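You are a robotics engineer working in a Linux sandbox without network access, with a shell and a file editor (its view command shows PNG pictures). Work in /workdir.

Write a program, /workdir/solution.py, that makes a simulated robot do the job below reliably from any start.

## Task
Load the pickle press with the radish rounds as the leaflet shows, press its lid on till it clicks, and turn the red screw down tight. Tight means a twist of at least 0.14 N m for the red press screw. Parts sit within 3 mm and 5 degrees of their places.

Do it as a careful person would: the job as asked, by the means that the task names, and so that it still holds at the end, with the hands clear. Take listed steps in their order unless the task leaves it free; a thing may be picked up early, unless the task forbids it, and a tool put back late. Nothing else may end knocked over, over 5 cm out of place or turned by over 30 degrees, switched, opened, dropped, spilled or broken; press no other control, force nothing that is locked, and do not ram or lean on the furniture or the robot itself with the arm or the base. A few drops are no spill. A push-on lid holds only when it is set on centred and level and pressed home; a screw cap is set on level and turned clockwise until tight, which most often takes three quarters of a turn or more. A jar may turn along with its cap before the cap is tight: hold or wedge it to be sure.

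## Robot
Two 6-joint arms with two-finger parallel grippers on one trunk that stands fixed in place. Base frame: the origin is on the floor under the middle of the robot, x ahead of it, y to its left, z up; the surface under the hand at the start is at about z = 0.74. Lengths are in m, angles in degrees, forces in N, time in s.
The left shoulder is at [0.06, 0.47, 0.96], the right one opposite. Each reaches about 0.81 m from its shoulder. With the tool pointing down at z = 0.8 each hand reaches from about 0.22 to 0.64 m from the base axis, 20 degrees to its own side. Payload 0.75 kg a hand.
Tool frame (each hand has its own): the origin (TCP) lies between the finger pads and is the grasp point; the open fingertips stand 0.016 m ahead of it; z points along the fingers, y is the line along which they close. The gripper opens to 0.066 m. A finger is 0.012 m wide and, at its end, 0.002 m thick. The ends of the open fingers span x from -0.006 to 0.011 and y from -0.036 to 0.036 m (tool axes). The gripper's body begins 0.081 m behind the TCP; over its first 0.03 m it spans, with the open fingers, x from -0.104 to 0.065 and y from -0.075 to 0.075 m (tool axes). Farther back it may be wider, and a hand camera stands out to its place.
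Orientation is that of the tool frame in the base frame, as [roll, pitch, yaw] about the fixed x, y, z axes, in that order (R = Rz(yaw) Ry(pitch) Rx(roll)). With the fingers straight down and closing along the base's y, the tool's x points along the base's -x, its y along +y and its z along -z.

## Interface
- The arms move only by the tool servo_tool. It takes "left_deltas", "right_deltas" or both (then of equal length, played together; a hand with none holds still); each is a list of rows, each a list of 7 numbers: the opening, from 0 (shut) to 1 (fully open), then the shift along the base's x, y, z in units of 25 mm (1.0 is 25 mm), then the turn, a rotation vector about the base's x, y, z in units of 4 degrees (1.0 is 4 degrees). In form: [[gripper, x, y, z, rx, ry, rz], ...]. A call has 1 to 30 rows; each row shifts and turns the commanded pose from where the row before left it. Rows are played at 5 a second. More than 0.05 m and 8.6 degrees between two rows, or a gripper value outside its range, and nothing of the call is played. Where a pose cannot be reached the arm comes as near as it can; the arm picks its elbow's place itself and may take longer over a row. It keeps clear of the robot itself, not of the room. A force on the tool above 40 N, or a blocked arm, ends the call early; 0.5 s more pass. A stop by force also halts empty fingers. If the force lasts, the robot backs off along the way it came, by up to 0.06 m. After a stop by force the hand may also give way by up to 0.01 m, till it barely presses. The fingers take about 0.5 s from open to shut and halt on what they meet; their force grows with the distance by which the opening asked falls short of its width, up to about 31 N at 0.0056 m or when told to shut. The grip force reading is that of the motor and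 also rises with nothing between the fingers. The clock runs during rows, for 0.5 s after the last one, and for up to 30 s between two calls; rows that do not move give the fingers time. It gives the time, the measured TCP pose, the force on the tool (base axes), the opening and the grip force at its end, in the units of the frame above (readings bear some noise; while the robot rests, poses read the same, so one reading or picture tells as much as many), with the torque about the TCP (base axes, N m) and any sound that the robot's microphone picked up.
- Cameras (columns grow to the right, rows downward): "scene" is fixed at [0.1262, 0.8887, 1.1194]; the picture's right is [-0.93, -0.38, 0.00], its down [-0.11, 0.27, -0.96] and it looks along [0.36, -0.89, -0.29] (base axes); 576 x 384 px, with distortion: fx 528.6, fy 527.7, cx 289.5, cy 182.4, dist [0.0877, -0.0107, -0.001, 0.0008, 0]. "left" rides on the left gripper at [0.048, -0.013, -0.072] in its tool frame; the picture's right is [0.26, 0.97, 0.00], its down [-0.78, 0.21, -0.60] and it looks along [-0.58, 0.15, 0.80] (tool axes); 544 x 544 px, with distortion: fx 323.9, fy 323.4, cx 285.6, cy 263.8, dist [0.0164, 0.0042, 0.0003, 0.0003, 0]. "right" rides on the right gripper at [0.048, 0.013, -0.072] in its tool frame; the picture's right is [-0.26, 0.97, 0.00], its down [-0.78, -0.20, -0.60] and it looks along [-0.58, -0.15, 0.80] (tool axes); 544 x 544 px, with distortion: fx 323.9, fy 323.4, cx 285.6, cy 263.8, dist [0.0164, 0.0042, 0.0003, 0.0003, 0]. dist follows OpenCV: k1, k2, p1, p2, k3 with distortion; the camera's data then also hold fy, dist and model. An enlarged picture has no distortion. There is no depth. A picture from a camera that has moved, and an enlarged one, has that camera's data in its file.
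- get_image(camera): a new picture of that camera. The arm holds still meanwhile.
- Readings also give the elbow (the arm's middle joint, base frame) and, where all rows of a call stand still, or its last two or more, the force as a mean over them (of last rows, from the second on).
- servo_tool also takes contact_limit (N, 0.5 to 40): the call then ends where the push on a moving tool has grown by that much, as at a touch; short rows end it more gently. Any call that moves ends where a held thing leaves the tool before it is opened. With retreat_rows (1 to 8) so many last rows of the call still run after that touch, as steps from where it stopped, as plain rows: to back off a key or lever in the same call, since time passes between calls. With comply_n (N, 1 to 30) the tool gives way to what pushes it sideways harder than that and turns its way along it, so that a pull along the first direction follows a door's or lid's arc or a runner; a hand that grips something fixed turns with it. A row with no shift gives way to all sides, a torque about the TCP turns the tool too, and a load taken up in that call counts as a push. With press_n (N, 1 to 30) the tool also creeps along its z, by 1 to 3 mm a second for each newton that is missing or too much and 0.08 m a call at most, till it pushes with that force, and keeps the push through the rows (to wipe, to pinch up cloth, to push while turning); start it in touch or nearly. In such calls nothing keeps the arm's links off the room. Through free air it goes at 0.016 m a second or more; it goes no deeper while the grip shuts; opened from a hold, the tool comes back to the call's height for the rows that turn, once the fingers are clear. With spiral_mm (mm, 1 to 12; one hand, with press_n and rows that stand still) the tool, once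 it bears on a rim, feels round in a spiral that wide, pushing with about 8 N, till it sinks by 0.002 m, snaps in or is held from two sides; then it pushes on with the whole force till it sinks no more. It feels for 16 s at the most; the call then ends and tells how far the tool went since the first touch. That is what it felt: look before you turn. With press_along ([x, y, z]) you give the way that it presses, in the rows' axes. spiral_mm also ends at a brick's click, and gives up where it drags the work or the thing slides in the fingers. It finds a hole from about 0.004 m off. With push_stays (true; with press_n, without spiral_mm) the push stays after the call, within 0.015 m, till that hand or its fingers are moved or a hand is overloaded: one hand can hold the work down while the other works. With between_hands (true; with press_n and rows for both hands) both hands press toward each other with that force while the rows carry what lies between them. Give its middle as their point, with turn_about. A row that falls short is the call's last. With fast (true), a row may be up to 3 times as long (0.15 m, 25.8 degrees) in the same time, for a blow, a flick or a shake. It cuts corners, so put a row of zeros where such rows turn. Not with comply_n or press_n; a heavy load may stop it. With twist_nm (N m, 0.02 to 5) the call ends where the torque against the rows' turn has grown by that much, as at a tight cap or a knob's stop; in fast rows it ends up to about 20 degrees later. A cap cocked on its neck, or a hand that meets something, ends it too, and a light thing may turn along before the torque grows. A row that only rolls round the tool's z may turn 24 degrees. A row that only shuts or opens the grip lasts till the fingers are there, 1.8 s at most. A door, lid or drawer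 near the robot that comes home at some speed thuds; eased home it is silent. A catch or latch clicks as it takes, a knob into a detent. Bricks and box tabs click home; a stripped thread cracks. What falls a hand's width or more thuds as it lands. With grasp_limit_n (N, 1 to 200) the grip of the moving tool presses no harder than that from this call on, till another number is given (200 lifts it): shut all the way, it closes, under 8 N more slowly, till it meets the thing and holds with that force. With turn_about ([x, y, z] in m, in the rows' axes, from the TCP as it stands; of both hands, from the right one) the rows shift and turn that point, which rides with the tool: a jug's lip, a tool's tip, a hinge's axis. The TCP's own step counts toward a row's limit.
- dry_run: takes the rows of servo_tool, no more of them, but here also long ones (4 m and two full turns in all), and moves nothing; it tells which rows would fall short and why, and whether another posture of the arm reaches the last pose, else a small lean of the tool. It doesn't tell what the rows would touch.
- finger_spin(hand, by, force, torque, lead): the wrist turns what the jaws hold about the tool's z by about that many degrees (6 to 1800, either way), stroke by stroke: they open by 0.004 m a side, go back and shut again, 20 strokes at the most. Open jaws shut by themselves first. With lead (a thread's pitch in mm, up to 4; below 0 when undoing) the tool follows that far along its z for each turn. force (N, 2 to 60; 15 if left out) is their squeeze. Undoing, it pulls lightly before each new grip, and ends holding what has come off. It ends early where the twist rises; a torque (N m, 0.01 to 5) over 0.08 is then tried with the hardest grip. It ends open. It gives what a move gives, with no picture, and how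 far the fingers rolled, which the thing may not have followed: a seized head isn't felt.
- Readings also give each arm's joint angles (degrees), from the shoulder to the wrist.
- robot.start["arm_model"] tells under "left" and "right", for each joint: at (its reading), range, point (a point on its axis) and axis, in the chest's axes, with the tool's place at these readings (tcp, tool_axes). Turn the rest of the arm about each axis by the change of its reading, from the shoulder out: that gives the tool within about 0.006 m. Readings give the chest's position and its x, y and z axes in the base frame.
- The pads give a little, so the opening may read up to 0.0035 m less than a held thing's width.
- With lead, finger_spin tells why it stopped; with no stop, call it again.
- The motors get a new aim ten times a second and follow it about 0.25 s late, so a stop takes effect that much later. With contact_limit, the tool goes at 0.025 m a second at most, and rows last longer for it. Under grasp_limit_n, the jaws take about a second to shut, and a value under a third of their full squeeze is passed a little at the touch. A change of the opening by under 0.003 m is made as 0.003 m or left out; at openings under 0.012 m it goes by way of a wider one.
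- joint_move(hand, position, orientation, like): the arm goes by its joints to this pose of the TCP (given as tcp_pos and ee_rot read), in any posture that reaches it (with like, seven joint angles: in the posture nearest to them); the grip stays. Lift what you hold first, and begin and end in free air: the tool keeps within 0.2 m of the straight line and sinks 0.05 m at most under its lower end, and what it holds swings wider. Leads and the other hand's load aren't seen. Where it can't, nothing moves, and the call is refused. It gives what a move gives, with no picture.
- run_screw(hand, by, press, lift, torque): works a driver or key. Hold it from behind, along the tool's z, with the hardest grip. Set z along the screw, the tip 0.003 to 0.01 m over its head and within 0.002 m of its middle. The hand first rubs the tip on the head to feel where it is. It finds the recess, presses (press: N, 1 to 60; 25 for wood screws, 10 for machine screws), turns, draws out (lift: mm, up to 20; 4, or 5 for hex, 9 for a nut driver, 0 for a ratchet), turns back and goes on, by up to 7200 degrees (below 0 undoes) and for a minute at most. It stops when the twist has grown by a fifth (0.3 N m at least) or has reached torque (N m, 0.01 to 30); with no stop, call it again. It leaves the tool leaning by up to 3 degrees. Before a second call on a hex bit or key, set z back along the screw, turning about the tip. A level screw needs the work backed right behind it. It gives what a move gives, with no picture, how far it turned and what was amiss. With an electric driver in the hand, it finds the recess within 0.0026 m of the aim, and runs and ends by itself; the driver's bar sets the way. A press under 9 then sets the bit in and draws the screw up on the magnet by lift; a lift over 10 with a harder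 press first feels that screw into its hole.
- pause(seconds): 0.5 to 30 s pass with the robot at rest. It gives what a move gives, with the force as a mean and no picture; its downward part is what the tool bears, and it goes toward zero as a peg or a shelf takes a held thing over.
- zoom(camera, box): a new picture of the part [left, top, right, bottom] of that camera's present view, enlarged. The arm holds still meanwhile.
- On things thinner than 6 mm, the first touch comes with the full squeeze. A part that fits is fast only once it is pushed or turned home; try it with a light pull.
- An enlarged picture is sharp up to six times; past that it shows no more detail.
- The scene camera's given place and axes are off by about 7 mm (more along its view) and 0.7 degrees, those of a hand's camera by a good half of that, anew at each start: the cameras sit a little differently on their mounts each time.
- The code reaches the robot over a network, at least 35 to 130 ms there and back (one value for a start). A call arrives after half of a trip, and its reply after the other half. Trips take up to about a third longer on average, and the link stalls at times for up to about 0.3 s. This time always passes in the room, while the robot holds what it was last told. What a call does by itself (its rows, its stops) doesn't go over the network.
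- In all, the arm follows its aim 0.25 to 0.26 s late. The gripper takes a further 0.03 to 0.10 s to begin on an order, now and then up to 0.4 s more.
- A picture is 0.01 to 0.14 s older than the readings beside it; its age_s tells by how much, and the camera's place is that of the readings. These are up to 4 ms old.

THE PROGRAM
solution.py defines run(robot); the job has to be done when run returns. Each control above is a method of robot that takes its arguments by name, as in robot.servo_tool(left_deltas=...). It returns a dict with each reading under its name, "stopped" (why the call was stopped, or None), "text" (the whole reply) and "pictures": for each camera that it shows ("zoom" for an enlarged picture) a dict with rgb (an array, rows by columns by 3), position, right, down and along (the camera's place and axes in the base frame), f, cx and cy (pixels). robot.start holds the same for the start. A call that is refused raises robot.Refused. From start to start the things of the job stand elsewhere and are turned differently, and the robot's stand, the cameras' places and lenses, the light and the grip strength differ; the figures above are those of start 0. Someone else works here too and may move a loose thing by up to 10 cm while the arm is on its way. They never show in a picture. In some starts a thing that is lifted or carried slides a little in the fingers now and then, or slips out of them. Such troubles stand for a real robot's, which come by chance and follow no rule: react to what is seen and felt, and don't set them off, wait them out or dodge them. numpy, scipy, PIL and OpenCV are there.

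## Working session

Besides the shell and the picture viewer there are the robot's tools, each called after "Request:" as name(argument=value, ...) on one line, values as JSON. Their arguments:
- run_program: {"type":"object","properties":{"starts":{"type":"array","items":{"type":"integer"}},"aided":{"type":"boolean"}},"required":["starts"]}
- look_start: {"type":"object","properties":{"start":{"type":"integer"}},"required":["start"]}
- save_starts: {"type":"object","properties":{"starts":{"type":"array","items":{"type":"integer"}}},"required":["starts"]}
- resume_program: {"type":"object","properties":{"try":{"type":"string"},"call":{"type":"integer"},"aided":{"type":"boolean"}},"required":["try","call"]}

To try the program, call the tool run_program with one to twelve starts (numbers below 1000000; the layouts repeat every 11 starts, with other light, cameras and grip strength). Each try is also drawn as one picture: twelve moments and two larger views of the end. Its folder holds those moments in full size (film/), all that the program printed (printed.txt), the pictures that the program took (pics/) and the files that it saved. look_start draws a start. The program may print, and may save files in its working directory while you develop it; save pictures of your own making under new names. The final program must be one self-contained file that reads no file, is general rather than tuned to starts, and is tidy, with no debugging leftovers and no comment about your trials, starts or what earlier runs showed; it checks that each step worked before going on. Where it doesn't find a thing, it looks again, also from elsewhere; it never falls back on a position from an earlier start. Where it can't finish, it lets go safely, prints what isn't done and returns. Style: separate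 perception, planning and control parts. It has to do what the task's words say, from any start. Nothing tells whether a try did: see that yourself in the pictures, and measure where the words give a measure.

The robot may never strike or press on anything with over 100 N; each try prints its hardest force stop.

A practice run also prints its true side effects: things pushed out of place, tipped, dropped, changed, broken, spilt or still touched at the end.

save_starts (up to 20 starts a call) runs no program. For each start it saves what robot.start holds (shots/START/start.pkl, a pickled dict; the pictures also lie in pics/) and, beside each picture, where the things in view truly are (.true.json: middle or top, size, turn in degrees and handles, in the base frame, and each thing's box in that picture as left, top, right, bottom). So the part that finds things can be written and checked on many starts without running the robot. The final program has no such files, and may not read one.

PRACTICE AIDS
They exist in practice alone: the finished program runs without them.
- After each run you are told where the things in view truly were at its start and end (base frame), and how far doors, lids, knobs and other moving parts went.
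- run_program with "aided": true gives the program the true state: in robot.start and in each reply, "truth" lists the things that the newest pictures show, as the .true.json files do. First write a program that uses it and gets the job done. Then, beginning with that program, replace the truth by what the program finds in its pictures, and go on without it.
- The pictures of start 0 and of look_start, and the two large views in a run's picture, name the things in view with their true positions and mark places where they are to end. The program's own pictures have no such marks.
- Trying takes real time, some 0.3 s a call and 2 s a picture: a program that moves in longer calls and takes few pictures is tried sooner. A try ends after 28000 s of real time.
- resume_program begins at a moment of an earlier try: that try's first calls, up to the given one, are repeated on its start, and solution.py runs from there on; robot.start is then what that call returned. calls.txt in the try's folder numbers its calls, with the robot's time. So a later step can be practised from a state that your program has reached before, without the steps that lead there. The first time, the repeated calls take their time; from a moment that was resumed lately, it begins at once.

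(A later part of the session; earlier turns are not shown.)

```bash
cd /workdir && cat src/f_plan.py src/g_arm.py src/h_job.py
```

```text
# ----------------------------------------------------------------------------
# Planning
# ----------------------------------------------------------------------------
# How a part is taken: the fingertips' lowest height on it and its width there (mm), the
# squeeze (N), the gap that a finger leaves on opening (mm), the hand's tilts on it, and the
# turn after which it fits its place again (degrees).
Grip = collections.namedtuple("Grip", "kind height width force gap tilts symmetry")
GRIPS = {grip.kind: grip for grip in (
    Grip("rack", 16.5, 3.7, 30, 8, range(-40, 41, 5), 180),
    Grip("radish", 15.5, 39.3, 5, 1.7, range(-45, 46, 5), 10),
    Grip("plate", 8.5, 27.7, 25, 4, range(-10, 41, 5), 90),
    Grip("lid", 16, 37.9, 30, 4, range(-10, 41, 5), 90),
    Grip("screw", 7.6, 47.7, 25, 6, range(-70, 71, 5), 60),
    Grip("shank", -21, 14, 25, 5, (*range(-110, -69, 5), *range(70, 111, 5)), 10))}
HEADINGS = np.arange(0, 360, 10)
STOP_COST = 2.5
Transfer = collections.namedtuple("Transfer", "cost hand grip grasp stop")


def grasps_of(grip):
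    """The tool's poses in the part's frame, at heading zero and tilted about the closing line."""
    tilts = np.array(grip.tilts) * DEG
    R = ry(np.pi - tilts)
    if grip.kind in ("screw", "shank"):
        return pose(grip.height * MM * UP - R @ (Gripper.TIP - 8 * MM * UP), R)
    heights = grip.height + 4 * np.cos(tilts) + 5 * np.abs(np.sin(tilts))
    return pose(heights[:, None] * MM * UP - R @ (Gripper.TIP - 4 * MM * UP), R)


def headings_of(grip):
    """Which headings close the fingers on the rack's tall rib, or on the knob's lobes."""
    period, first = {"rack": (180, 0), "screw": (60, 30)}.get(grip.kind, (10, 0))
    return HEADINGS % period == first


def heading_of(grasp):
    return np.arctan2(-grasp[0, 1], grasp[1, 1])


def leanings(kind):
    """How a part may be set down, with the cost of each way.

    A radish round may land on one edge, so that the fingers lean away from the tub's wall.
    """
    leans = np.array([0, 9, -9, 13, -13, 16, -16, 19, -19] if kind == "radish" else [0]) * DEG
    return (np.array([pivot(np.array([0, -19 * MM * np.sign(a), 0]), rx(a)) for a in leans]),
            (leans / (14 * DEG)) ** 2)


def path_between(chain, start, end, step=25 * MM, turn=6 * DEG):
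    """Joint angles, row by row, that take the tool along a straight line and ease off."""
    first, last = chain.forward(start), chain.forward(end)
    count = max(np.linalg.norm((last - first)[:3, 3]) / step, np.abs(end - start).max() / turn,
                np.linalg.norm(offset(last, first)[3:]) / turn)
    count = int(np.ceil(1.25 * count + 1e-6))
    shares = np.arange(1, count + 1) / count
    path = []
    for share in shares - 0.25 * np.sin(2 * np.pi * shares) / (2 * np.pi):
        q = start + share * (end - start)
        straight = chain.solve(pose((first + share * (last - first))[:3, 3],
                                    chain.forward(q)[:3, :3]))
        path.append(straight if chain.allows(straight) and np.abs(straight - q).max() < 0.6 else q)
    return path


class Planner:
    """Chooses hands, grasps, viewpoints and routes from what the world knows."""

    def __init__(self, world):
        self.world = world
        self.clutter, self.vacant = np.zeros((0, 3)), []

    def obstacles(self, without=None):
        """Points on all that stands on the table."""
        world = self.world
        return np.concatenate([self.clutter] + [
            carry(world.frame(part), SHAPES[part].points[::2]) for part in world.parts()
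            if part != without and world.parent[part] not in HANDS])

    def clearance(self, tools, width, without):
        """How near the gripper comes to anything at each of these poses."""
        gripper, points = Gripper(width), self.obstacles(without)
        middle = tools[:, :3, 3].mean(0)
        away = np.linalg.norm((points - middle)[:, :2], axis=1)
        points = points[away < np.minimum(0.07 + 3 * (points[:, 2] - TABLE), 0.22)]
        local = (points - tools[:, None, :3, 3]).astype(np.float32) @ tools[:, :3, :3]
        over_tub = inverse(self.world.frame("tub")) @ tools
        hull = gripper.hull @ over_tub[:, :3, :3].transpose(0, 2, 1) + over_tub[:, None, :3, 3]
        walls = np.maximum(INSIDE - np.abs(hull[..., :2]).max(-1), hull[..., 2] - RIM).min(1)
        walls[np.abs(over_tub[:, :2, 3]).max(1) > INSIDE] = np.inf
        return np.min([gripper.distance(local).min(1, initial=1), walls,
                       hull[..., 2].min(1) + 2 * MM], 0)

    def strain(self, hand, tools):
        """What it costs the arm to hold these poses; infinite where it can't."""
        chain = self.world.chains[hand]
        q = chain.solve(tools)
        excess = [(32 * DEG + chain.SHIFT - q[..., 2]) / (14 * DEG),
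                  (np.abs(q[..., 3]) - 50 * DEG) / (60 * DEG), (40 * DEG - q[..., 4]) / (15 * DEG),
                  (q[..., 4] - 100 * DEG) / (15 * DEG), (np.abs(q[..., 5]) - 70 * DEG) / (70 * DEG),
                  np.arccos(np.clip(-tools[..., 2, 2], -1, 1)) / (35 * DEG)]
        return np.where(chain.allows(q), (np.maximum(excess, 0) ** 2).sum(0), np.inf)

    def cost(self, hand, tools, width, without):
        """The cost of coming down to these poses with the gripper that wide."""
        cost = (self.strain(hand, tools) + self.strain(hand, raised(tools, 0.08))) / 2
        valid = np.isfinite(cost)
        if valid.any():
            room = self.clearance(tools[valid], width, without)
            cost[valid] += np.where(room > 1.5 * MM, np.maximum(9 - room / MM, 0) ** 2 / 9, np.inf)
        return cost

    def taking(self, name, grip, place):
        """The cost of gripping the part at that place: by hand, tilt and heading."""
        allowed = headings_of(grip)
        tools = place @ pose(rotation=rz(HEADINGS[allowed] * DEG)) @ grasps_of(grip)[:, None]
        cost = np.full((len(HANDS), len(grip.tilts), len(HEADINGS)), np.inf)
        cost[..., allowed] = [self.cost(hand, tools, (grip.width + 14) * MM, name)
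                              for hand in HANDS]
        return cost

    def setting(self, hand, name, grip, goal, grasps, headings):
        """The cost of setting it down at the goal, by grasp and heading, and the tool's poses."""
        leans, extra = leanings(grip.kind)
        tools = goal @ pose(rotation=rz(headings))[:, None] @ leans @ grasps[:, None, None]
        cost = self.cost(hand, tools, (grip.width + 2 * grip.gap) * MM, name) + extra
        best = cost.argmin(-1)[..., None, None, None]
        return cost.min(-1), np.take_along_axis(tools, best, 2)[:, :, 0]

    def arriving(self, name, goal):
        """The cost of setting the part down at its goal: by hand, tilt and heading."""
        grip = GRIPS[kind_of(name)]
        return np.array([self.setting(hand, name, grip, goal, grasps_of(grip), HEADINGS * DEG)[0]
                         for hand in HANDS])

    def stops(self, name):
        """The poses in which a part can be put down on the way: where others have been taken."""
        places = [place for place in self.vacant if np.linalg.norm(
            self.obstacles(name)[:, :2] - place, axis=1).min(initial=1) > 45 * MM]
        if name == "screw":
            return [T for place in places for T, _ in resting_poses(name, place, 0.0)]
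        return [pose([*place, TABLE], rz(yaw_of(self.world.frame("tub")))) for place in places]

    def transfer(self, name, arriving):
        """The first leg of the part's best way to its goal, straight or by one stop."""
        def leg(grip, first, second, stop=None):
            period = grip.symmetry // 10
            second = second.reshape(*second.shape[:2], -1, period).min(2)
            total = first + np.tile(second, len(HEADINGS) // period)
            hand, tilt, heading = np.unravel_index(total.argmin(), total.shape)
            grasp = pose(rotation=rz(HEADINGS[heading] * DEG)) @ grasps_of(grip)[tilt]
            return Transfer(total.min(), HANDS[hand], grip, grasp, stop)

        place, last = self.world.frame(name), GRIPS[kind_of(name)]
        best = leg(last, self.taking(name, last, place), arriving)
        if best.cost > STOP_COST:
            grip = GRIPS["shank"] if name == "screw" else last
            taking = self.taking(name, grip, place)
            for stop in self.stops(name):
                rest = STOP_COST + leg(last, self.taking(name, last, stop), arriving).cost
                if rest < best.cost:
                    first = leg(grip, taking, self.taking(name, grip, stop), stop)
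                    best = min(best, first._replace(cost=first.cost + rest), key=lambda t: t.cost)
        return best

    def seat(self, hand, name, grip, goal):
        """The part's pose at the goal that suits the way in which it really sits in the hand."""
        grasp = self.world.frame(hand, name)
        heading = heading_of(grasp)
        cost, tools = self.setting(hand, name, grip, goal,
                                   (pose(rotation=rz(-heading)) @ grasp)[None],
                                   heading + np.arange(0, 360, grip.symmetry) * DEG)
        return tools[0, cost.argmin()] @ inverse(grasp) if np.isfinite(cost.min()) else None

    def viewpoint(self, hand, point, distance, slant, swing=0.0):
        """A pose from which the camera sees the point between the open fingers."""
        eye = self.world.value[camera_of(hand)][:3, 3]
        sight = unit([14 * MM, 0, 0] - eye)
        bearing = self.world.chains[hand].bearing(point) + swing
        tilts = slant - np.arccos(sight[2]) + np.arange(0, 50, 5) * DEG
        R = rz(bearing) @ ry(np.pi - tilts)
        tools = pose(point - R @ (eye + distance * sight), R)
        return tools[(self.strain(hand, tools) + 0.15 * np.arange(len(tools))).argmin()]

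    def load(self, hand):
        """Points on the gripper and on what it holds, in the tool frame."""
        points, name = Gripper(self.world.width[hand]).hull, self.world.held(hand)
        if name is None:
            return points
        return np.r_[points, carry(self.world.frame(name, hand), SHAPES[name].points[::8])]

    def route(self, hand, start, target):
        """Joint angles that go up, over all that stands in the way, and down to the target."""
        chain, load, obstacles = self.world.chains[hand], self.load(hand), self.obstacles()
        first, end = chain.forward(start), chain.solve(target)
        swept = np.concatenate([carry(chain.forward(q), load)
                                for q in [start] + path_between(chain, start, end)])
        below = swept[:, 2] - np.repeat([first[2, 3]] + [
            chain.forward(q)[2, 3] for q in path_between(chain, start, end)], len(load))
        near = cKDTree(swept[:, :2]).query(obstacles[:, :2])[0] < 0.04
        level = obstacles[near, 2].max(initial=TABLE + 0.066) + 0.016 - below.min()
        corners = [start] + [chain.solve(raised(T, level - T[2, 3]))
                             for T in (first, target) if T[2, 3] < level] + [end]
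        return [q for a, b in zip(corners, corners[1:]) for q in path_between(chain, a, b)]

    def crowds(self, hand, path):
        """Whether the path takes this arm near the other one."""
        def skeleton(side, q):
            T = self.world.chains[side].forward(q)
            return np.r_[carry(T, self.load(side)), self.world.chains[side].forearm(q)]

        far = other(hand)
        tree = cKDTree(skeleton(far, self.world.angles[far] + self.world.error(far)))
        return min(tree.query(skeleton(hand, q))[0].min() for q in path) < 0.11


def funnel(seat, tub, bearing, tilt, play):
    """Poses that take a square part into the tub's mouth, its near corner first.

    The low corner goes in well clear of the walls and is then drawn against
    them, so that they line the part up before it is levelled.
    """
    corners = oblong(1, 1) @ tub[:3, :2].T
    ahead = corners[(corners @ rz(bearing)[:, 0]).argmax()]
    rim = tub[2, 3] + RIM

    def at(shift, height, share):
        return pose(np.r_[seat[:2, 3], rim + height] + shift * ahead,
                    rot(share * tilt * unit(np.cross(ahead, UP))) @ seat[:3, :3])

    dip = 75 * MM * np.sin(tilt)
    return [at(2.5 * MM, dip + 8 * MM, 1), at(2.5 * MM, 1.5 * MM, 1), at(-play, 1.5 * MM, 1),
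            at(-play, -0.6 * dip, 0.5), at(-play / 3, -1.3 * dip, 0)]
# ----------------------------------------------------------------------------
# Control, part 1: an arm with soft joints
# ----------------------------------------------------------------------------
class Arm:
    """Drives one arm so that its true joints follow a path.

    The joints droop under the arm's weight, and friction holds each until the
    command leads it by a dead band. So the command is kept ahead by both, and is
    taken back to the band's middle after a move, where the joints don't creep.
    A small Kalman filter learns where the robot's own command lies (six values),
    how it wanders (three) and how wide the bands are (six).
    """
    ROW = np.array([25 * MM] * 3 + [4 * DEG] * 3)
    DROOP = np.array([0, 1.37, 1.05, 6.0, 5.5, 0]) * DEG
    LOADED_BANDS = np.array([0, 0.68, 0, 0, 0, 0]) * DEG
    SCATTER = np.array([0.06, 0.09, 0.13, 0.12, 0.14, 0.16]) * DEG
    WANDER = 0.7 * MM

    def __init__(self, robot, world, hand):
        self.robot, self.world, self.hand = robot, world, hand
        self.chain = world.chains[hand]
        self.bands, self.wander = np.array([0.28, 0.13, 0.47, 0.11, 0.1, 0.3]) * DEG, np.zeros(3)
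        self.covariance = np.diag(np.r_[np.zeros(6), np.full(3, self.WANDER),
                                        np.full(6, 0.08 * DEG)] ** 2)
        self.read(robot.start)
        self.opening = self.width
        self.lose_command()

    def read(self, reply):
        self.reply = reply
        self.width = self.world.width[self.hand] = reply[f"{self.hand}_width"]
        self.world.moved(self.hand, self.chain.solve(stated_pose(reply, self.hand)))

    @property
    def readings(self):
        return self.world.angles[self.hand]

    @property
    def angles(self):
        """The joints' true angles, as far as they are known."""
        return self.readings + self.world.error(self.hand)

    @property
    def pose(self):
        return self.world.frame(self.hand)

    def command_for(self, q, ways=0):
        """The command that rests the readings at q after the joints went those ways (-1 to 1)."""
        torques = self.chain.torques(q)
        return q - self.DROOP * torques + ways * (self.bands + self.LOADED_BANDS * np.abs(torques))

    def lose_command(self):
        """The robot has set its own command; guess it, and learn it anew from the next moves."""
        self.command = self.command_for(self.readings)
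        self.covariance[:6], self.covariance[:, :6] = 0, 0
        self.covariance[:6, :6] = np.diag(sigmas(4, 0.5) ** 2)

    def shift_command(self, step):
        self.command = self.chain.solve(nudged(self.chain.forward(self.command), step))

    def fade(self, distance):
        """The farther the tool goes, the less of the command's wander is left."""
        kept = np.exp(-distance / (40 * MM))
        self.shift_command(np.r_[(kept - 1) * self.wander, np.zeros(3)])
        self.wander = kept * self.wander
        self.covariance[6:9] *= kept
        self.covariance[:, 6:9] *= kept
        self.covariance[6:9, 6:9] += (1 - kept ** 2) * self.WANDER ** 2 * np.eye(3)

    def learn(self, start, goal, ways):
        """Joints that have slid in free air show where the command is, and how wide their band."""
        slid = (self.readings - start) * ways > 0.3 * DEG
        joints = np.linalg.inv(self.chain.slopes(goal))
        slopes = np.c_[joints, joints[:, :3], -np.diag(ways)][slid]
        expected = slopes @ self.covariance @ slopes.T + np.diag(self.SCATTER[slid] ** 2)
        gain = self.covariance @ slopes.T @ np.linalg.inv(expected)
        limit = 3 * np.sqrt(np.diag(expected))
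        step = gain @ np.clip((self.readings - goal)[slid], -limit, limit)
        self.covariance -= gain @ slopes @ self.covariance
        self.shift_command(step[:6] + np.r_[step[6:9], np.zeros(3)])
        self.wander, self.bands = self.wander + step[6:9], self.bands + step[9:]

    def rows_to(self, command):
        """The rows that take the command there; a single one, unless it would be too long."""
        size = offset(self.chain.forward(command), self.chain.forward(self.command)) / self.ROW
        count = 1 + int(np.linalg.norm(size.reshape(2, 3), axis=1).max() / 1.9)
        self.command = command
        return [[min(self.opening / Gripper.OPEN, 1.0), *(size / count).tolist()]] * count

    def still(self, count):
        return self.rows_to(self.command) * count

    def play(self, rows, **options):
        """Play rows; tell why the robot stopped short, if it did."""
        for first in range(0, len(rows), 30):
            self.read(self.robot.servo_tool(
                **{f"{self.hand}_deltas": rows[first:first + 30]}, **options))
            short = [key for key in self.reply if "out of reach" in key]
            if self.reply["stopped"] or short:
                self.lose_command()
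                return self.reply["stopped"] or short[0]
        return None

    def follow(self, path, free=True, **options):
        """Follow a path of true joint angles, through free air or into touch."""
        path = np.array(path) - self.world.error(self.hand)
        rows, start, ways = [], self.readings, np.zeros(6)
        self.fade(np.linalg.norm(offset(self.chain.forward(path[-1]),
                                        self.chain.forward(start))[:3]))
        goal = turned = start
        for q in path:
            going = np.abs(q - goal) > np.where(np.sign(q - goal) == ways, 0, 0.12 * DEG)
            turned = np.where(going & (np.sign(q - goal) != ways), goal, turned)
            ways, goal = np.where(going, np.sign(q - goal), ways), np.where(going, q, goal)
            rows += self.rows_to(self.command_for(goal, ways))
        stopped = self.play(rows + self.still(2) + self.rows_to(self.command_for(goal)), **options)
        if free and not stopped:
            self.learn(turned, goal, ways)
        return stopped

    def glide(self, *poses, step=6 * MM, **options):
        """Go slowly along straight lines through the poses."""
        corners = [self.angles] + [self.chain.solve(T) for T in poses]
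        return self.follow([q for a, b in zip(corners, corners[1:])
                            for q in path_between(self.chain, a, b, step, 2.5 * DEG)], **options)

    def settle(self, target, across=1.1 * MM, upright=1.4 * MM):
        """Go to the target, and try again while the miss is more than that."""
        for _ in range(7):
            miss = offset(self.pose, target)
            if np.linalg.norm(miss[:2]) < across and abs(miss[2]) < upright:
                break
            self.glide(target)

    def open(self, width, rows=3):
        """Set the fingers' gap, in so many even steps."""
        steps = []
        for self.opening in np.linspace(self.width, min(width, Gripper.OPEN), rows + 1)[1:]:
            steps += self.still(1)
        self.play(steps + self.still(1))

    def shut(self, force):
        self.opening = 0.0
        self.play(self.still(3), grasp_limit_n=force)
# ----------------------------------------------------------------------------
# Control, part 2: looking, taking and setting down
# ----------------------------------------------------------------------------
class Unfinished(Exception):
    """The job can't go on."""


class Worker:
    """The two arms and their cameras, with the skills that every step needs."""
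    SURVEY = [(0.24, 0.17), (0.36, 0.06), (0.46, 0.17)]
    WIDER_SURVEY = [(0.22, 0.02), (0.24, 0.31), (0.38, 0.31), (0.52, 0.31), (0.38, 0.17)]

    def __init__(self, robot):
        self.robot = robot
        self.world = World({hand: Chain(robot.start["arm_model"][hand],
                                        robot.start["chest position"]) for hand in HANDS})
        self.arms = {hand: Arm(robot, self.world, hand) for hand in HANDS}
        self.eyes = Eyes(robot, self.world)
        self.planner = Planner(self.world)

    def overhead(self, hand, x, y, tilt=0.0):
        """A pose high over the table, y to the hand's own side."""
        side = np.sign(self.world.chains[hand].shoulder[1])
        return tool_pose([x, side * y, TABLE + 0.27], 0.0, tilt)

    def travel(self, hand, target):
        arm = self.arms[hand]
        path = self.planner.route(hand, arm.angles, target)
        if path and self.planner.crowds(hand, path):
            self.park(other(hand))
        return arm.follow(path) if path else None

    def park(self, hand):
        arm = self.arms[hand]
        arm.follow(self.planner.route(hand, arm.angles, self.overhead(hand, 0.27, 0.42, 30 * DEG))
                   or [arm.angles])

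    def look(self, hand, names=None, around=None):
        """Take a picture and track the parts in it; tell which were seen, missed or hidden."""
        view = self.eyes.view(hand, around)
        return {name: view.track(name) for name in names or self.world.parts()}

    def calibrate(self):
        for hand in HANDS:
            self.arms[hand].opening = 30 * MM
            self.park(hand)
        for hand in HANDS:
            if not self.eyes.view(hand).fingers():
                self.travel(hand, self.overhead(hand, 0.36, 0.36, 45 * DEG))
                if not self.eyes.view(hand).fingers():
                    raise Unfinished(f"the {hand} camera doesn't show its fingers")
            self.arms[hand].opening = Gripper.OPEN

    def search(self, view, names):
        for kind, group in itertools.groupby(names, kind_of):
            for name in group:
                if name not in self.world.value and not view.find(name):
                    break

    def survey(self):
        """Look over the table until every part has been found."""
        names = ("lid", "plate", "rack", "tub", *RADISHES, "screw")
        for places in (self.SURVEY, self.WIDER_SURVEY):
            for hand in HANDS:
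                for x, y in places:
                    if places is not self.SURVEY and len(self.world.parts()) == len(names):
                        return
                    self.travel(hand, self.overhead(hand, x, y))
                    view = self.eyes.view(hand)
                    for name in self.world.parts():
                        view.track(name)
                    self.search(view, names)

    def watch(self, hand, name):
        """Let the other hand's camera see the held part together with the tub."""
        far = other(hand)
        post = self.planner.viewpoint(far, carry(self.world.frame("tub"), RIM * UP), 0.37, 48 * DEG)
        if np.linalg.norm(offset(post, self.arms[far].pose)[:3]) > 0.02:
            self.arms[far].opening = Gripper.OPEN
            self.arms[far].follow(self.planner.route(far, self.arms[far].angles, post))
        return self.look(far, ["tub", name], around="tub")

    def take(self, name, transfer):
        """Grip a part and lift it."""
        world, hand, grip = self.world, transfer.hand, GRIPS[kind_of(name)]
        arm = self.arms[hand]

        def target():
            return world.frame(name) @ transfer.grasp

        arm.opening = min((grip.width + 14) * MM, Gripper.OPEN)
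        self.travel(hand, raised(target(), 0.05))
        world.loosen(name, sigmas((1.5, 1.5, 0), (0, 0, 0 if kind_of(name) == "radish" else 1.5)))
        if not self.look(hand)[name]:
            return False
        arm.glide(raised(target(), 0.03), raised(target(), 0.008))
        if not self.look(hand, [name])[name]:
            arm.glide(raised(arm.pose, 0.05))
            return False
        arm.settle(target(), across=1.5 * MM)
        arm.shut(grip.force)
        world.attach(name, hand)
        world.loosen(name, sigmas(1.5, 3))
        arm.glide(raised(arm.pose, 0.04))
        return self.look(hand, [name])[name]

    def release(self, hand, name, parent):
        arm, grip = self.arms[hand], GRIPS[kind_of(name)]
        self.world.attach(name, parent)
        arm.open((grip.width + 2 * grip.gap) * MM)
        arm.glide(raised(arm.pose, 0.06))
        self.world.loosen(name, sigmas(1.5, 2))

    def inspect(self, hand, names):
        """Look into the tub from above."""
        self.arms[hand].opening = Gripper.OPEN
        self.travel(hand, self.planner.viewpoint(
            hand, carry(self.world.frame("tub"), 0.03 * UP), 0.22, 15 * DEG))
        return self.look(hand, names)

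    def relocate(self, name):
        """Find a part again that is not where it was: near its old place first, then anywhere."""
        world, place = self.world, self.world.frame(name)[:3, 3] * [1, 1, 0] + TABLE * UP
        world.forget(name)
        hands = sorted((hand for hand in HANDS if world.held(hand) is None),
                       key=lambda hand: np.linalg.norm(place - world.chains[hand].shoulder))
        for hand in hands:
            self.arms[hand].opening = Gripper.OPEN
            self.travel(hand, self.planner.viewpoint(hand, place, 0.33, 18 * DEG))
            view = self.eyes.view(hand)
            for part in world.parts():
                view.track(part)
            if view.find(name):
                return
        self.survey()
```

```bash
cd /workdir && cat dev/logged.py dev/mk.py dev/e6.py dev/e7.py dev/t3.py dev/t4.py dev/lib.py dev/replay.py tmp/mont.py
```

```text
import pickle as _pk, time as _tm, base64 as _b64, zlib as _zl, traceback as _tb
np.set_printoptions(precision=2,suppress=True,linewidth=200)
_out=[]
def P(*a): _out.append(' '.join(str(x) for x in a))
def U(T,S=None): return np.round(offset(T,np.eye(4) if S is None else S)/sigmas(1,1),1)
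class Logged:
    def __init__(s,r):
        s._r=r; s.start=r.start; s.Refused=r.Refused; s.log=[]; s.n=0; s.tag=None; s.marks={}
        s.log.append(s._strip(r.start,'start',{}))
    def _strip(s,r,name,k):
        e={a:b for a,b in r.items() if a!='pictures'}; e['name']=name; e['args']=k; e['n']=s.n; e['tag']=s.tag
        e['pics']={c:{a:b for a,b in p.items() if a!='rgb'} for c,p in r.get('pictures',{}).items()}
        return e
    def __getattr__(s,name):
        f=getattr(s._r,name)
        def g(**k):
            r=f(**k); s.n+=1; s.log.append(s._strip(r,name,k))
            odd={a:b for a,b in r.items() if b is not None and not a.startswith(('left_','right_','chest')) and a not in('text','time','pictures','truth','taken') and 'joints allow' not in a and 'times; it has' not in a}
            if odd: P(f'  [{s.n}] {name}',odd)
            return r
        return g
    def mark(s,job,label):
        st={'n':s.n,'world':{k:v for k,v in vars(job.world).items() if k!='chains'},'shoulders':{h:c.shoulder for h,c in job.world.chains.items()},
            'arms':{h:{k:v for k,v in vars(a).items() if k not in('robot','world','chain','reply')} for h,a in job.arms.items()},
            'mounts':job.eyes.mounts,'lenses':{h:{k:v for k,v in vars(l).items() if k not in('rgb','smooth','open')} for h,l in job.eyes.lenses.items()},
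            'planner':{k:v for k,v in vars(job.planner).items() if k!='world'},'job':{k:v for k,v in vars(job).items() if k not in('robot','world','arms','eyes','planner')}}
        s.marks[label]=_pk.dumps(st); P(f'MARK {label} call {s.n}')
    def restore(s,cls,blob):
        st=_pk.loads(_zl.decompress(_b64.b64decode(blob))); s.n=st['n']
        def make(c,d): o=c.__new__(c); vars(o).update(d); return o
        w=make(World,st['world']); w.chains={h:make(Chain,{'shoulder':p}) for h,p in st['shoulders'].items()}
        job=s.job=make(cls,st["job"]); job.robot=s; job.world=w
        job.arms={h:make(Arm,dict(d,robot=s,world=w,chain=w.chains[h],reply=s.start)) for h,d in st['arms'].items()}
        job.eyes=make(Eyes,dict(robot=s,world=w,mounts=st['mounts'],lenses={h:make(Picture,d) for h,d in st['lenses'].items()}))
        job.planner=make(Planner,dict(st['planner'],world=w)); return job
    def save(s):
        if getattr(s._r,'offline',False) is True: return
        _pk.dump(s.log,open('log.pkl','wb')); _pk.dump(s.marks,open('marks.pkl','wb')); open('out.txt','w').write('\n'.join(_out)+'\n')
_track=View.track
_fits=[]
def _tr(self,name):
    w=self.world; T0=w.frame(name,self.camera); f0=self.fit; got=[]
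    self.fit=lambda *a:got.append(f0(*a)) or got[-1]
    r=_track(self,name); del self.fit; f=got[0]
    _fits.append((_R[0].n,self.picture,name,f,r)) if getattr(_R[0]._r,'offline',False) is True else None
    if r is not None: P(f'    [{_R[0].n}] {self.hand} sees {name}: {r} {f.count}/{f.expected} s={getattr(f,"surprise",-1):.0f}',U(f.T,T0))
    return r
View.track=_tr
_R=[None]
def run(robot):
    robot=_R[0]=Logged(robot)
    try: experiment(robot)
    except Exception:
        P(_tb.format_exc()); print(_tb.format_exc()[-400:])
    finally: robot.save()
# usage: mk.py dev/eN.py [run_folder mark]  -> solution.py
import sys,glob,pickle,base64,zlib
src=[open(f).read().rstrip('\n')+'\n' for f in sorted(glob.glob('/workdir/src/*.py'))]
s='\n\n'.join(src)
if len(sys.argv)>1:
    blob=None
    if len(sys.argv)>3:
        m=pickle.load(open(sys.argv[2]+'/marks.pkl','rb'))[sys.argv[3]]; blob=base64.b64encode(zlib.compress(m)).decode(); print('resume at call',pickle.loads(m)['n'])
    s=s.replace('\ndef run(robot):','\ndef real_run(robot):')+'\n'+open('/workdir/dev/logged.py').read()+f'\nBLOB={blob!r}\n'+open(sys.argv[1]).read()
compile(s,'solution.py','exec')
open('/workdir/solution.py','w').write(s)
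def goal_of(job,name):
    w=job.world; tub=w.frame('tub'); turn=yaw_of(w.frame(name,'tub'))
    return tub@pose(LEVELS[kind_of(name)]*UP,rz(turn-wrap(turn,np.pi/2)))
def square(job,name,tilt,play):
    w=job.world; R=job.robot
    for k in range(3):
        t=job.planner.transfer(name,w.frame(name),goal_of(job,name)); hand=t.hand; arm=job.arms[hand]
        P('plan',name,t.cost,hand,heading_of(t.grasp)/DEG,np.arccos(-t.grasp[2,2])/DEG)
        rel=inverse(w.frame('tub'))@t.goal
        ok=job.take(name,t); P('took',ok,arm.width,arm.reply[hand+'_grip_force'],U(w.frame(hand,name),t.grasp))
        if ok or w.held(hand): break
        job.relocate(name)
    seat=job.planner.seat(hand,name,w.frame('tub')@rel); rel=inverse(w.frame('tub'))@seat
    def way():
        tub=w.frame('tub'); g=w.frame(hand,name)
        return [T@g for T in funnel(tub@rel,tub,arm.chain.bearing(tub[:3,3]),tilt*DEG,play*MM)+[raised(tub@rel,-1.5*MM)]]
    job.travel(hand,raised(way()[0],0.025))
    w.loosen(name,sigmas(.7,1)); job.look(hand,[name,'tub']); job.watch(hand,name)
    P('miss',U(arm.pose,raised(way()[0],.025)))
    arm.glide(way()[0]); job.watch(hand,name); job.look(hand,[name,'tub']); P('miss0',U(arm.pose,way()[0]))
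    R.mark(job,name+' hover')
    for k in range(1,6):
        arm.glide(way()[k],free=k==1,step=3*MM); P('k',k,'miss',U(arm.pose,way()[k]),arm.reply[hand+'_force'])
        w.loosen(name,sigmas(.5,1)); w.loosen('tub',sigmas((.7,.7,0),(0,0,.5))); job.look(hand,[name]); job.watch(hand,name); P('  rel',U(w.frame(name,'tub'),rel))
    job.release(hand,name,'tub'); job.inspect(hand,['tub',name]); P('final',U(w.frame(name,'tub'),rel))
    R.mark(job,name+' done')
def experiment(R):
    job=Worker(R); w=job.world
    job.calibrate(); job.survey(); P([(n,U(w.frame(n))) for n in w.parts()]); R.mark(job,'surveyed')
    square(job,'rack',8,1.3)
    for h in HANDS: job.park(h)
def radish(job,name,q):
    w=job.world; R=job.robot; rel=pose([*q,LEVELS['radish']])
    for k in range(3):
        t=job.planner.transfer(name,w.frame(name),w.frame('tub')@rel); hand=t.hand; arm=job.arms[hand]
        P('plan',name,t.cost,hand,heading_of(t.grasp)/DEG,np.arccos(-t.grasp[2,2])/DEG)
        ok=job.take(name,t); P('took',ok,arm.width,arm.reply[hand+'_grip_force'],U(w.frame(hand,name),t.grasp))
        if ok or w.held(hand): break
        job.relocate(name)
    def seat(): return job.planner.seat(hand,name,w.frame('tub')@rel)
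    s=inverse(w.frame('tub'))@seat(); P('lean',tilt_of(s)/DEG)
    def tool(h): return raised(w.frame('tub')@s@w.frame(hand,name),h)
    job.travel(hand,tool(.07)); w.loosen(name,sigmas(.7,1)); job.look(hand); P('miss',U(arm.pose,tool(.07)))
    arm.glide(tool(.05),tool(.022)); job.look(hand); P('miss',U(arm.pose,tool(.022)))
    R.mark(job,name+' hover')
    arm.glide(tool(.012),tool(-.0005),step=3*MM,free=False); w.loosen(name,sigmas(.7,2)); job.look(hand); P('miss',U(arm.pose,tool(0)),'rel',U(w.frame(name,'tub'),s))
    w.attach(name,'tub'); arm.open((39.3+5)*MM); w.loosen(name,sigmas(2,(5,5,0))); job.look(hand); P('opened',arm.width,U(w.frame(name,'tub'),rel))
    arm.glide(raised(arm.pose,.06)); w.set(name,rel,sigmas((2.5,2.5,.5),(1,1,.1)),'tub'); job.look(hand); P('lifted',U(w.frame(name,'tub'),rel),'tub',U(w.frame('tub')))
    R.mark(job,name+' done')
def experiment(R):
    job=R.restore(Worker,BLOB); w=job.world
    w.set('rack',pose(LEVELS['rack']*UP,rz(np.round(yaw_of(w.frame('rack','tub'))/(np.pi/2))*np.pi/2)),sigmas((.7,.7,.3),(.2,.2,.6)),'tub'); job.look('left')
    todo=list(RADISHES); qs=list(QUARTERS)
    while todo:
        c=[(job.planner.transfer(n,w.frame(n),w.frame('tub')@pose([*q,LEVELS['radish']])).cost,i,j) for i,n in enumerate(todo) for j,q in enumerate(qs)]
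        M=np.minimum(np.array(c)[:,0].reshape(len(todo),-1),30); P(M)
        p=min(itertools.permutations(range(len(todo))),key=lambda p:M[range(len(p)),p].sum()); i=int(np.argmax(M[range(len(p)),p]))
        radish(job,todo.pop(i),qs.pop(p[i]))
    job.inspect('left',None); P([(n,U(w.frame(n,'tub'))) for n in RADISHES]); R.mark(job,'loaded')
    for h in HANDS: job.park(h)
exec(open('/workdir/dev/t1.py').read().split("if __name__")[0])
st=loadlog('runs/006_start0')[0]
def world_of(L):
    w=World(chains_of(st)); k=0
    for h in HANDS: w.width[h]=.066; w.set(camera_of(h),pose([.048,0,-.072]),sigmas(1,1),h)
    seen=set()
    for t in truth(L):
        kind=KIND.get(t['name'])
        if not kind or any(np.linalg.norm(np.array(t['centre'])-c)<.015 for c in seen): continue
        seen.add(tuple(t['centre'])); n=kind
        if kind=='radish': n=RADISHES[k]; k+=1
        R=rz(t['yaw']*DEG)@(rx(np.pi/2) if kind=='screw' else np.eye(3))
        w.set(n,pose(t['centre'],R)@pose([0,0,-{'tub':33,'rack':12.5,'plate':11,'lid':17,'radish':11,'screw':-12.6}[kind]*MM]),sigmas(1,1))
    return w
if __name__=='__main__':
  for L in range(11):
    w=world_of(L); pl=Planner(w); tub=w.frame('tub'); line=f'{L}: '; t0=time.time()
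    def d(t): return f'{t.cost:.1f}{t.hand[0]}{np.arccos(-t.grasp[2,2])/DEG:.0f}{"*"*(t.stop is not None)}'
    def tr(n,g): return d(pl.transfer(n,pl.arriving(n,g)))
    turn=yaw_of(w.frame('rack','tub')); g=tub@pose(LEVELS['rack']*UP,rz(turn-wrap(turn,np.pi/2)))
    line+='rack '+tr('rack',g); pl.vacant.append(w.frame('rack')[:2,3]); w.value['rack']=g
    for n,q in zip(RADISHES,QUARTERS[[0,2,1,3]]):
        g=tub@pose([*q,LEVELS['radish']+.005]); line+=' | '+tr(n,g); w.value[n]=raised(g,-.005)
    for n in ('plate','lid','screw'):
        g=tub@pose(LEVELS[n]*UP+(.01*UP if n=='screw' else 0)); line+=f' | {n} '+tr(n,g); pl.vacant.append(w.frame(n)[:2,3]); w.value[n]=g
    print(line,'%.1fs'%(time.time()-t0))
exec(open('/workdir/dev/t3.py').read().split("if __name__=='__main__':\n  for L")[0])
for L in range(11):
    w=world_of(L); pl=Planner(w); tub=w.frame('tub'); t0=time.time()
    for n in ('rack','plate','lid'): pl.vacant.append(w.frame(n)[:2,3]); w.value[n]=tub@pose(LEVELS[n]*UP)
    for n in RADISHES: w.forget(n)
    n='screw'; g=tub@pose((LEVELS[n]+.01)*UP); arr=pl.arriving(n,g); s=f'{L}: '
    for k in range(2):
        t=pl.transfer(n,arr); T=w.frame(n)@t.grasp
        s+=f'{t.cost:.1f}{t.hand[0]} tilt {np.arccos(-t.grasp[2,2])/DEG:.0f} head {heading_of(t.grasp)/DEG:.0f} vert {np.arccos(-T[2,2])/DEG:.0f} incl {np.arcsin(T[2,1])/DEG:.0f} q {np.round(w.chains[t.hand].solve(T)/DEG)} | '
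        if t.stop is None: break
        w.value[n]=t.stop; s+=f'{t.stop[:2,3]} '
    print(s,'%.1fs'%(time.time()-t0))
import sys,pickle,json,time,glob,os
sys.path.insert(0,'/workdir/dev')
from PIL import Image
from io_ import loadpic
for f_ in sorted(glob.glob('/workdir/src/*.py')): exec(compile(open(f_).read(),f_,'exec'))
np.set_printoptions(precision=2,suppress=True,linewidth=200)
def toolT(st,h): return pose(st[h+'_tcp_pos'],Rotation.from_euler('xyz',st[h+'_ee_rot'],degrees=True).as_matrix())
def loadlog(run):
    log=pickle.load(open(run+'/log.pkl','rb'))
    fs=sorted(f for f in glob.glob(run+'/pics/*.png') if not os.path.basename(f).startswith('000'))
    es=[e for e in log if e['name'] in('get_image','zoom')]
    for e,f in zip(es,fs): e['file']=f
    return log
def chains_of(st): return {h:Chain(st['arm_model'][h],st['chest position']) for h in HANDS}
# usage: replay.py run_folder [call numbers to draw...]  (replays the present solution.py on the logged replies)
import sys,pickle,glob,os,numpy as np,cv2
from PIL import Image
sys.path.insert(0,'/workdir/dev')
def draw(G,pic,fits,sc=1):
    im=cv2.resize(pic.rgb,None,fx=sc,fy=sc,interpolation=cv2.INTER_CUBIC)
    for F in fits:
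        if not hasattr(F,'match'): continue
        o=F.outline
        for p,m,sg in zip(pic.project(G['carry'](F.T,o.shape.points[o.index])),F.match,o.signed):
            cv2.circle(im,tuple(np.round(((p+.5)*sc-.5)*8).astype(int)),7,((0,255,0) if sg else (0,0,255)) if m>0.25 else ((255,0,0) if sg else (255,128,255)),-1,cv2.LINE_AA,3)
        for p in pic.project(G['carry'](F.T,o.shape.dots[F.dot_index])): cv2.circle(im,tuple(np.round(((p+.5)*sc-.5)*8).astype(int)),10,(0,255,255),-1,cv2.LINE_AA,3)
    return im
class Stop(BaseException): pass
class Fake:
    offline=True
    class Refused(Exception): pass
    def __init__(s,run,until=10**9):
        s.log=pickle.load(open(run+'/log.pkl','rb')); s.k=0; s.until=until
        fs=sorted(glob.glob(run+'/pics/*.png'),key=lambda f:int(os.path.basename(f).split('_')[0])); s.first=[f for f in fs if os.path.basename(f).startswith('000')]
        es=[e for e in s.log[1:] if e['name'] in('get_image','zoom')]
        for e,f in zip(es[::-1],fs[::-1]): e['file']=f
        s.start=s.reply(s.log[0])
    def reply(s,e):
        r={k:v for k,v in e.items() if k not in('name','args','n','tag','pics','file')}; r['pictures']={}
        for c,p in e['pics'].items():
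            f=e.get('file') or [f for f in s.first if c in os.path.basename(f)]
            if f: r['pictures'][c]=dict(p,rgb=np.array(Image.open(f if isinstance(f,str) else f[0]).convert('RGB')))
        return r
    def __getattr__(s,name):
        def g(**k):
            s.k+=1
            if s.k>=len(s.log) or s.log[s.k]['name']!=name or s.log[s.k]['n']>s.until: print('replay ends at',s.k,name); raise Stop
            return s.reply(s.log[s.k])
        return g
def replay(run,until=10**9,patch=None):
    G={}; exec(compile(open('/workdir/solution.py').read(),'/workdir/solution.py','exec'),G)
    if patch: patch(G)
    try: G['run'](Fake(run,until))
    except Stop: pass
    return G
def sheet(G,calls,out='/workdir/tmp/m.png',cols=3,sc=1):
    ims=[]
    for n in calls:
        fs=[f for f in G['_fits'] if f[0]==n]
        if not fs: continue
        im=draw(G,fs[0][1],[f[3] for f in fs],sc); cv2.putText(im,str(n),(4,18),0,.6,(255,255,0),2); ims.append(im)
    cols=min(cols,len(ims)); ims+=[ims[0]*0]*(-len(ims)%cols)
    Image.fromarray(np.vstack([np.hstack(ims[i:i+cols]) for i in range(0,len(ims),cols)])).save(out)
if __name__=='__main__':
    calls=[int(a) for a in sys.argv[2:]]
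    G=replay(sys.argv[1],max(calls) if calls else 10**9)
    if calls: sheet(G,calls)
    else: print('\n'.join(G['_out']))
import sys
from PIL import Image, ImageDraw
def mont(files,out,cols=3,scale=1.0):
    ims=[Image.open(f).convert('RGB') for f in files]
    ims=[i.resize((int(i.width*scale),int(i.height*scale)),Image.LANCZOS) for i in ims]
    w=max(i.width for i in ims);h=max(i.height for i in ims)
    rows=(len(ims)+cols-1)//cols
    W=Image.new('RGB',(w*cols,h*rows))
    for k,i in enumerate(ims):
        d=ImageDraw.Draw(i); t='/'.join(files[k].split('/')[-3::2]); d.rectangle([0,0,6*len(t)+4,12],fill='black'); d.text((2,0),t,fill='yellow')
        W.paste(i,(w*(k%cols),h*(k//cols)))
    W.save(out)
if __name__=='__main__':
    mont(sys.argv[4:],sys.argv[1],int(sys.argv[2]),float(sys.argv[3]))
```

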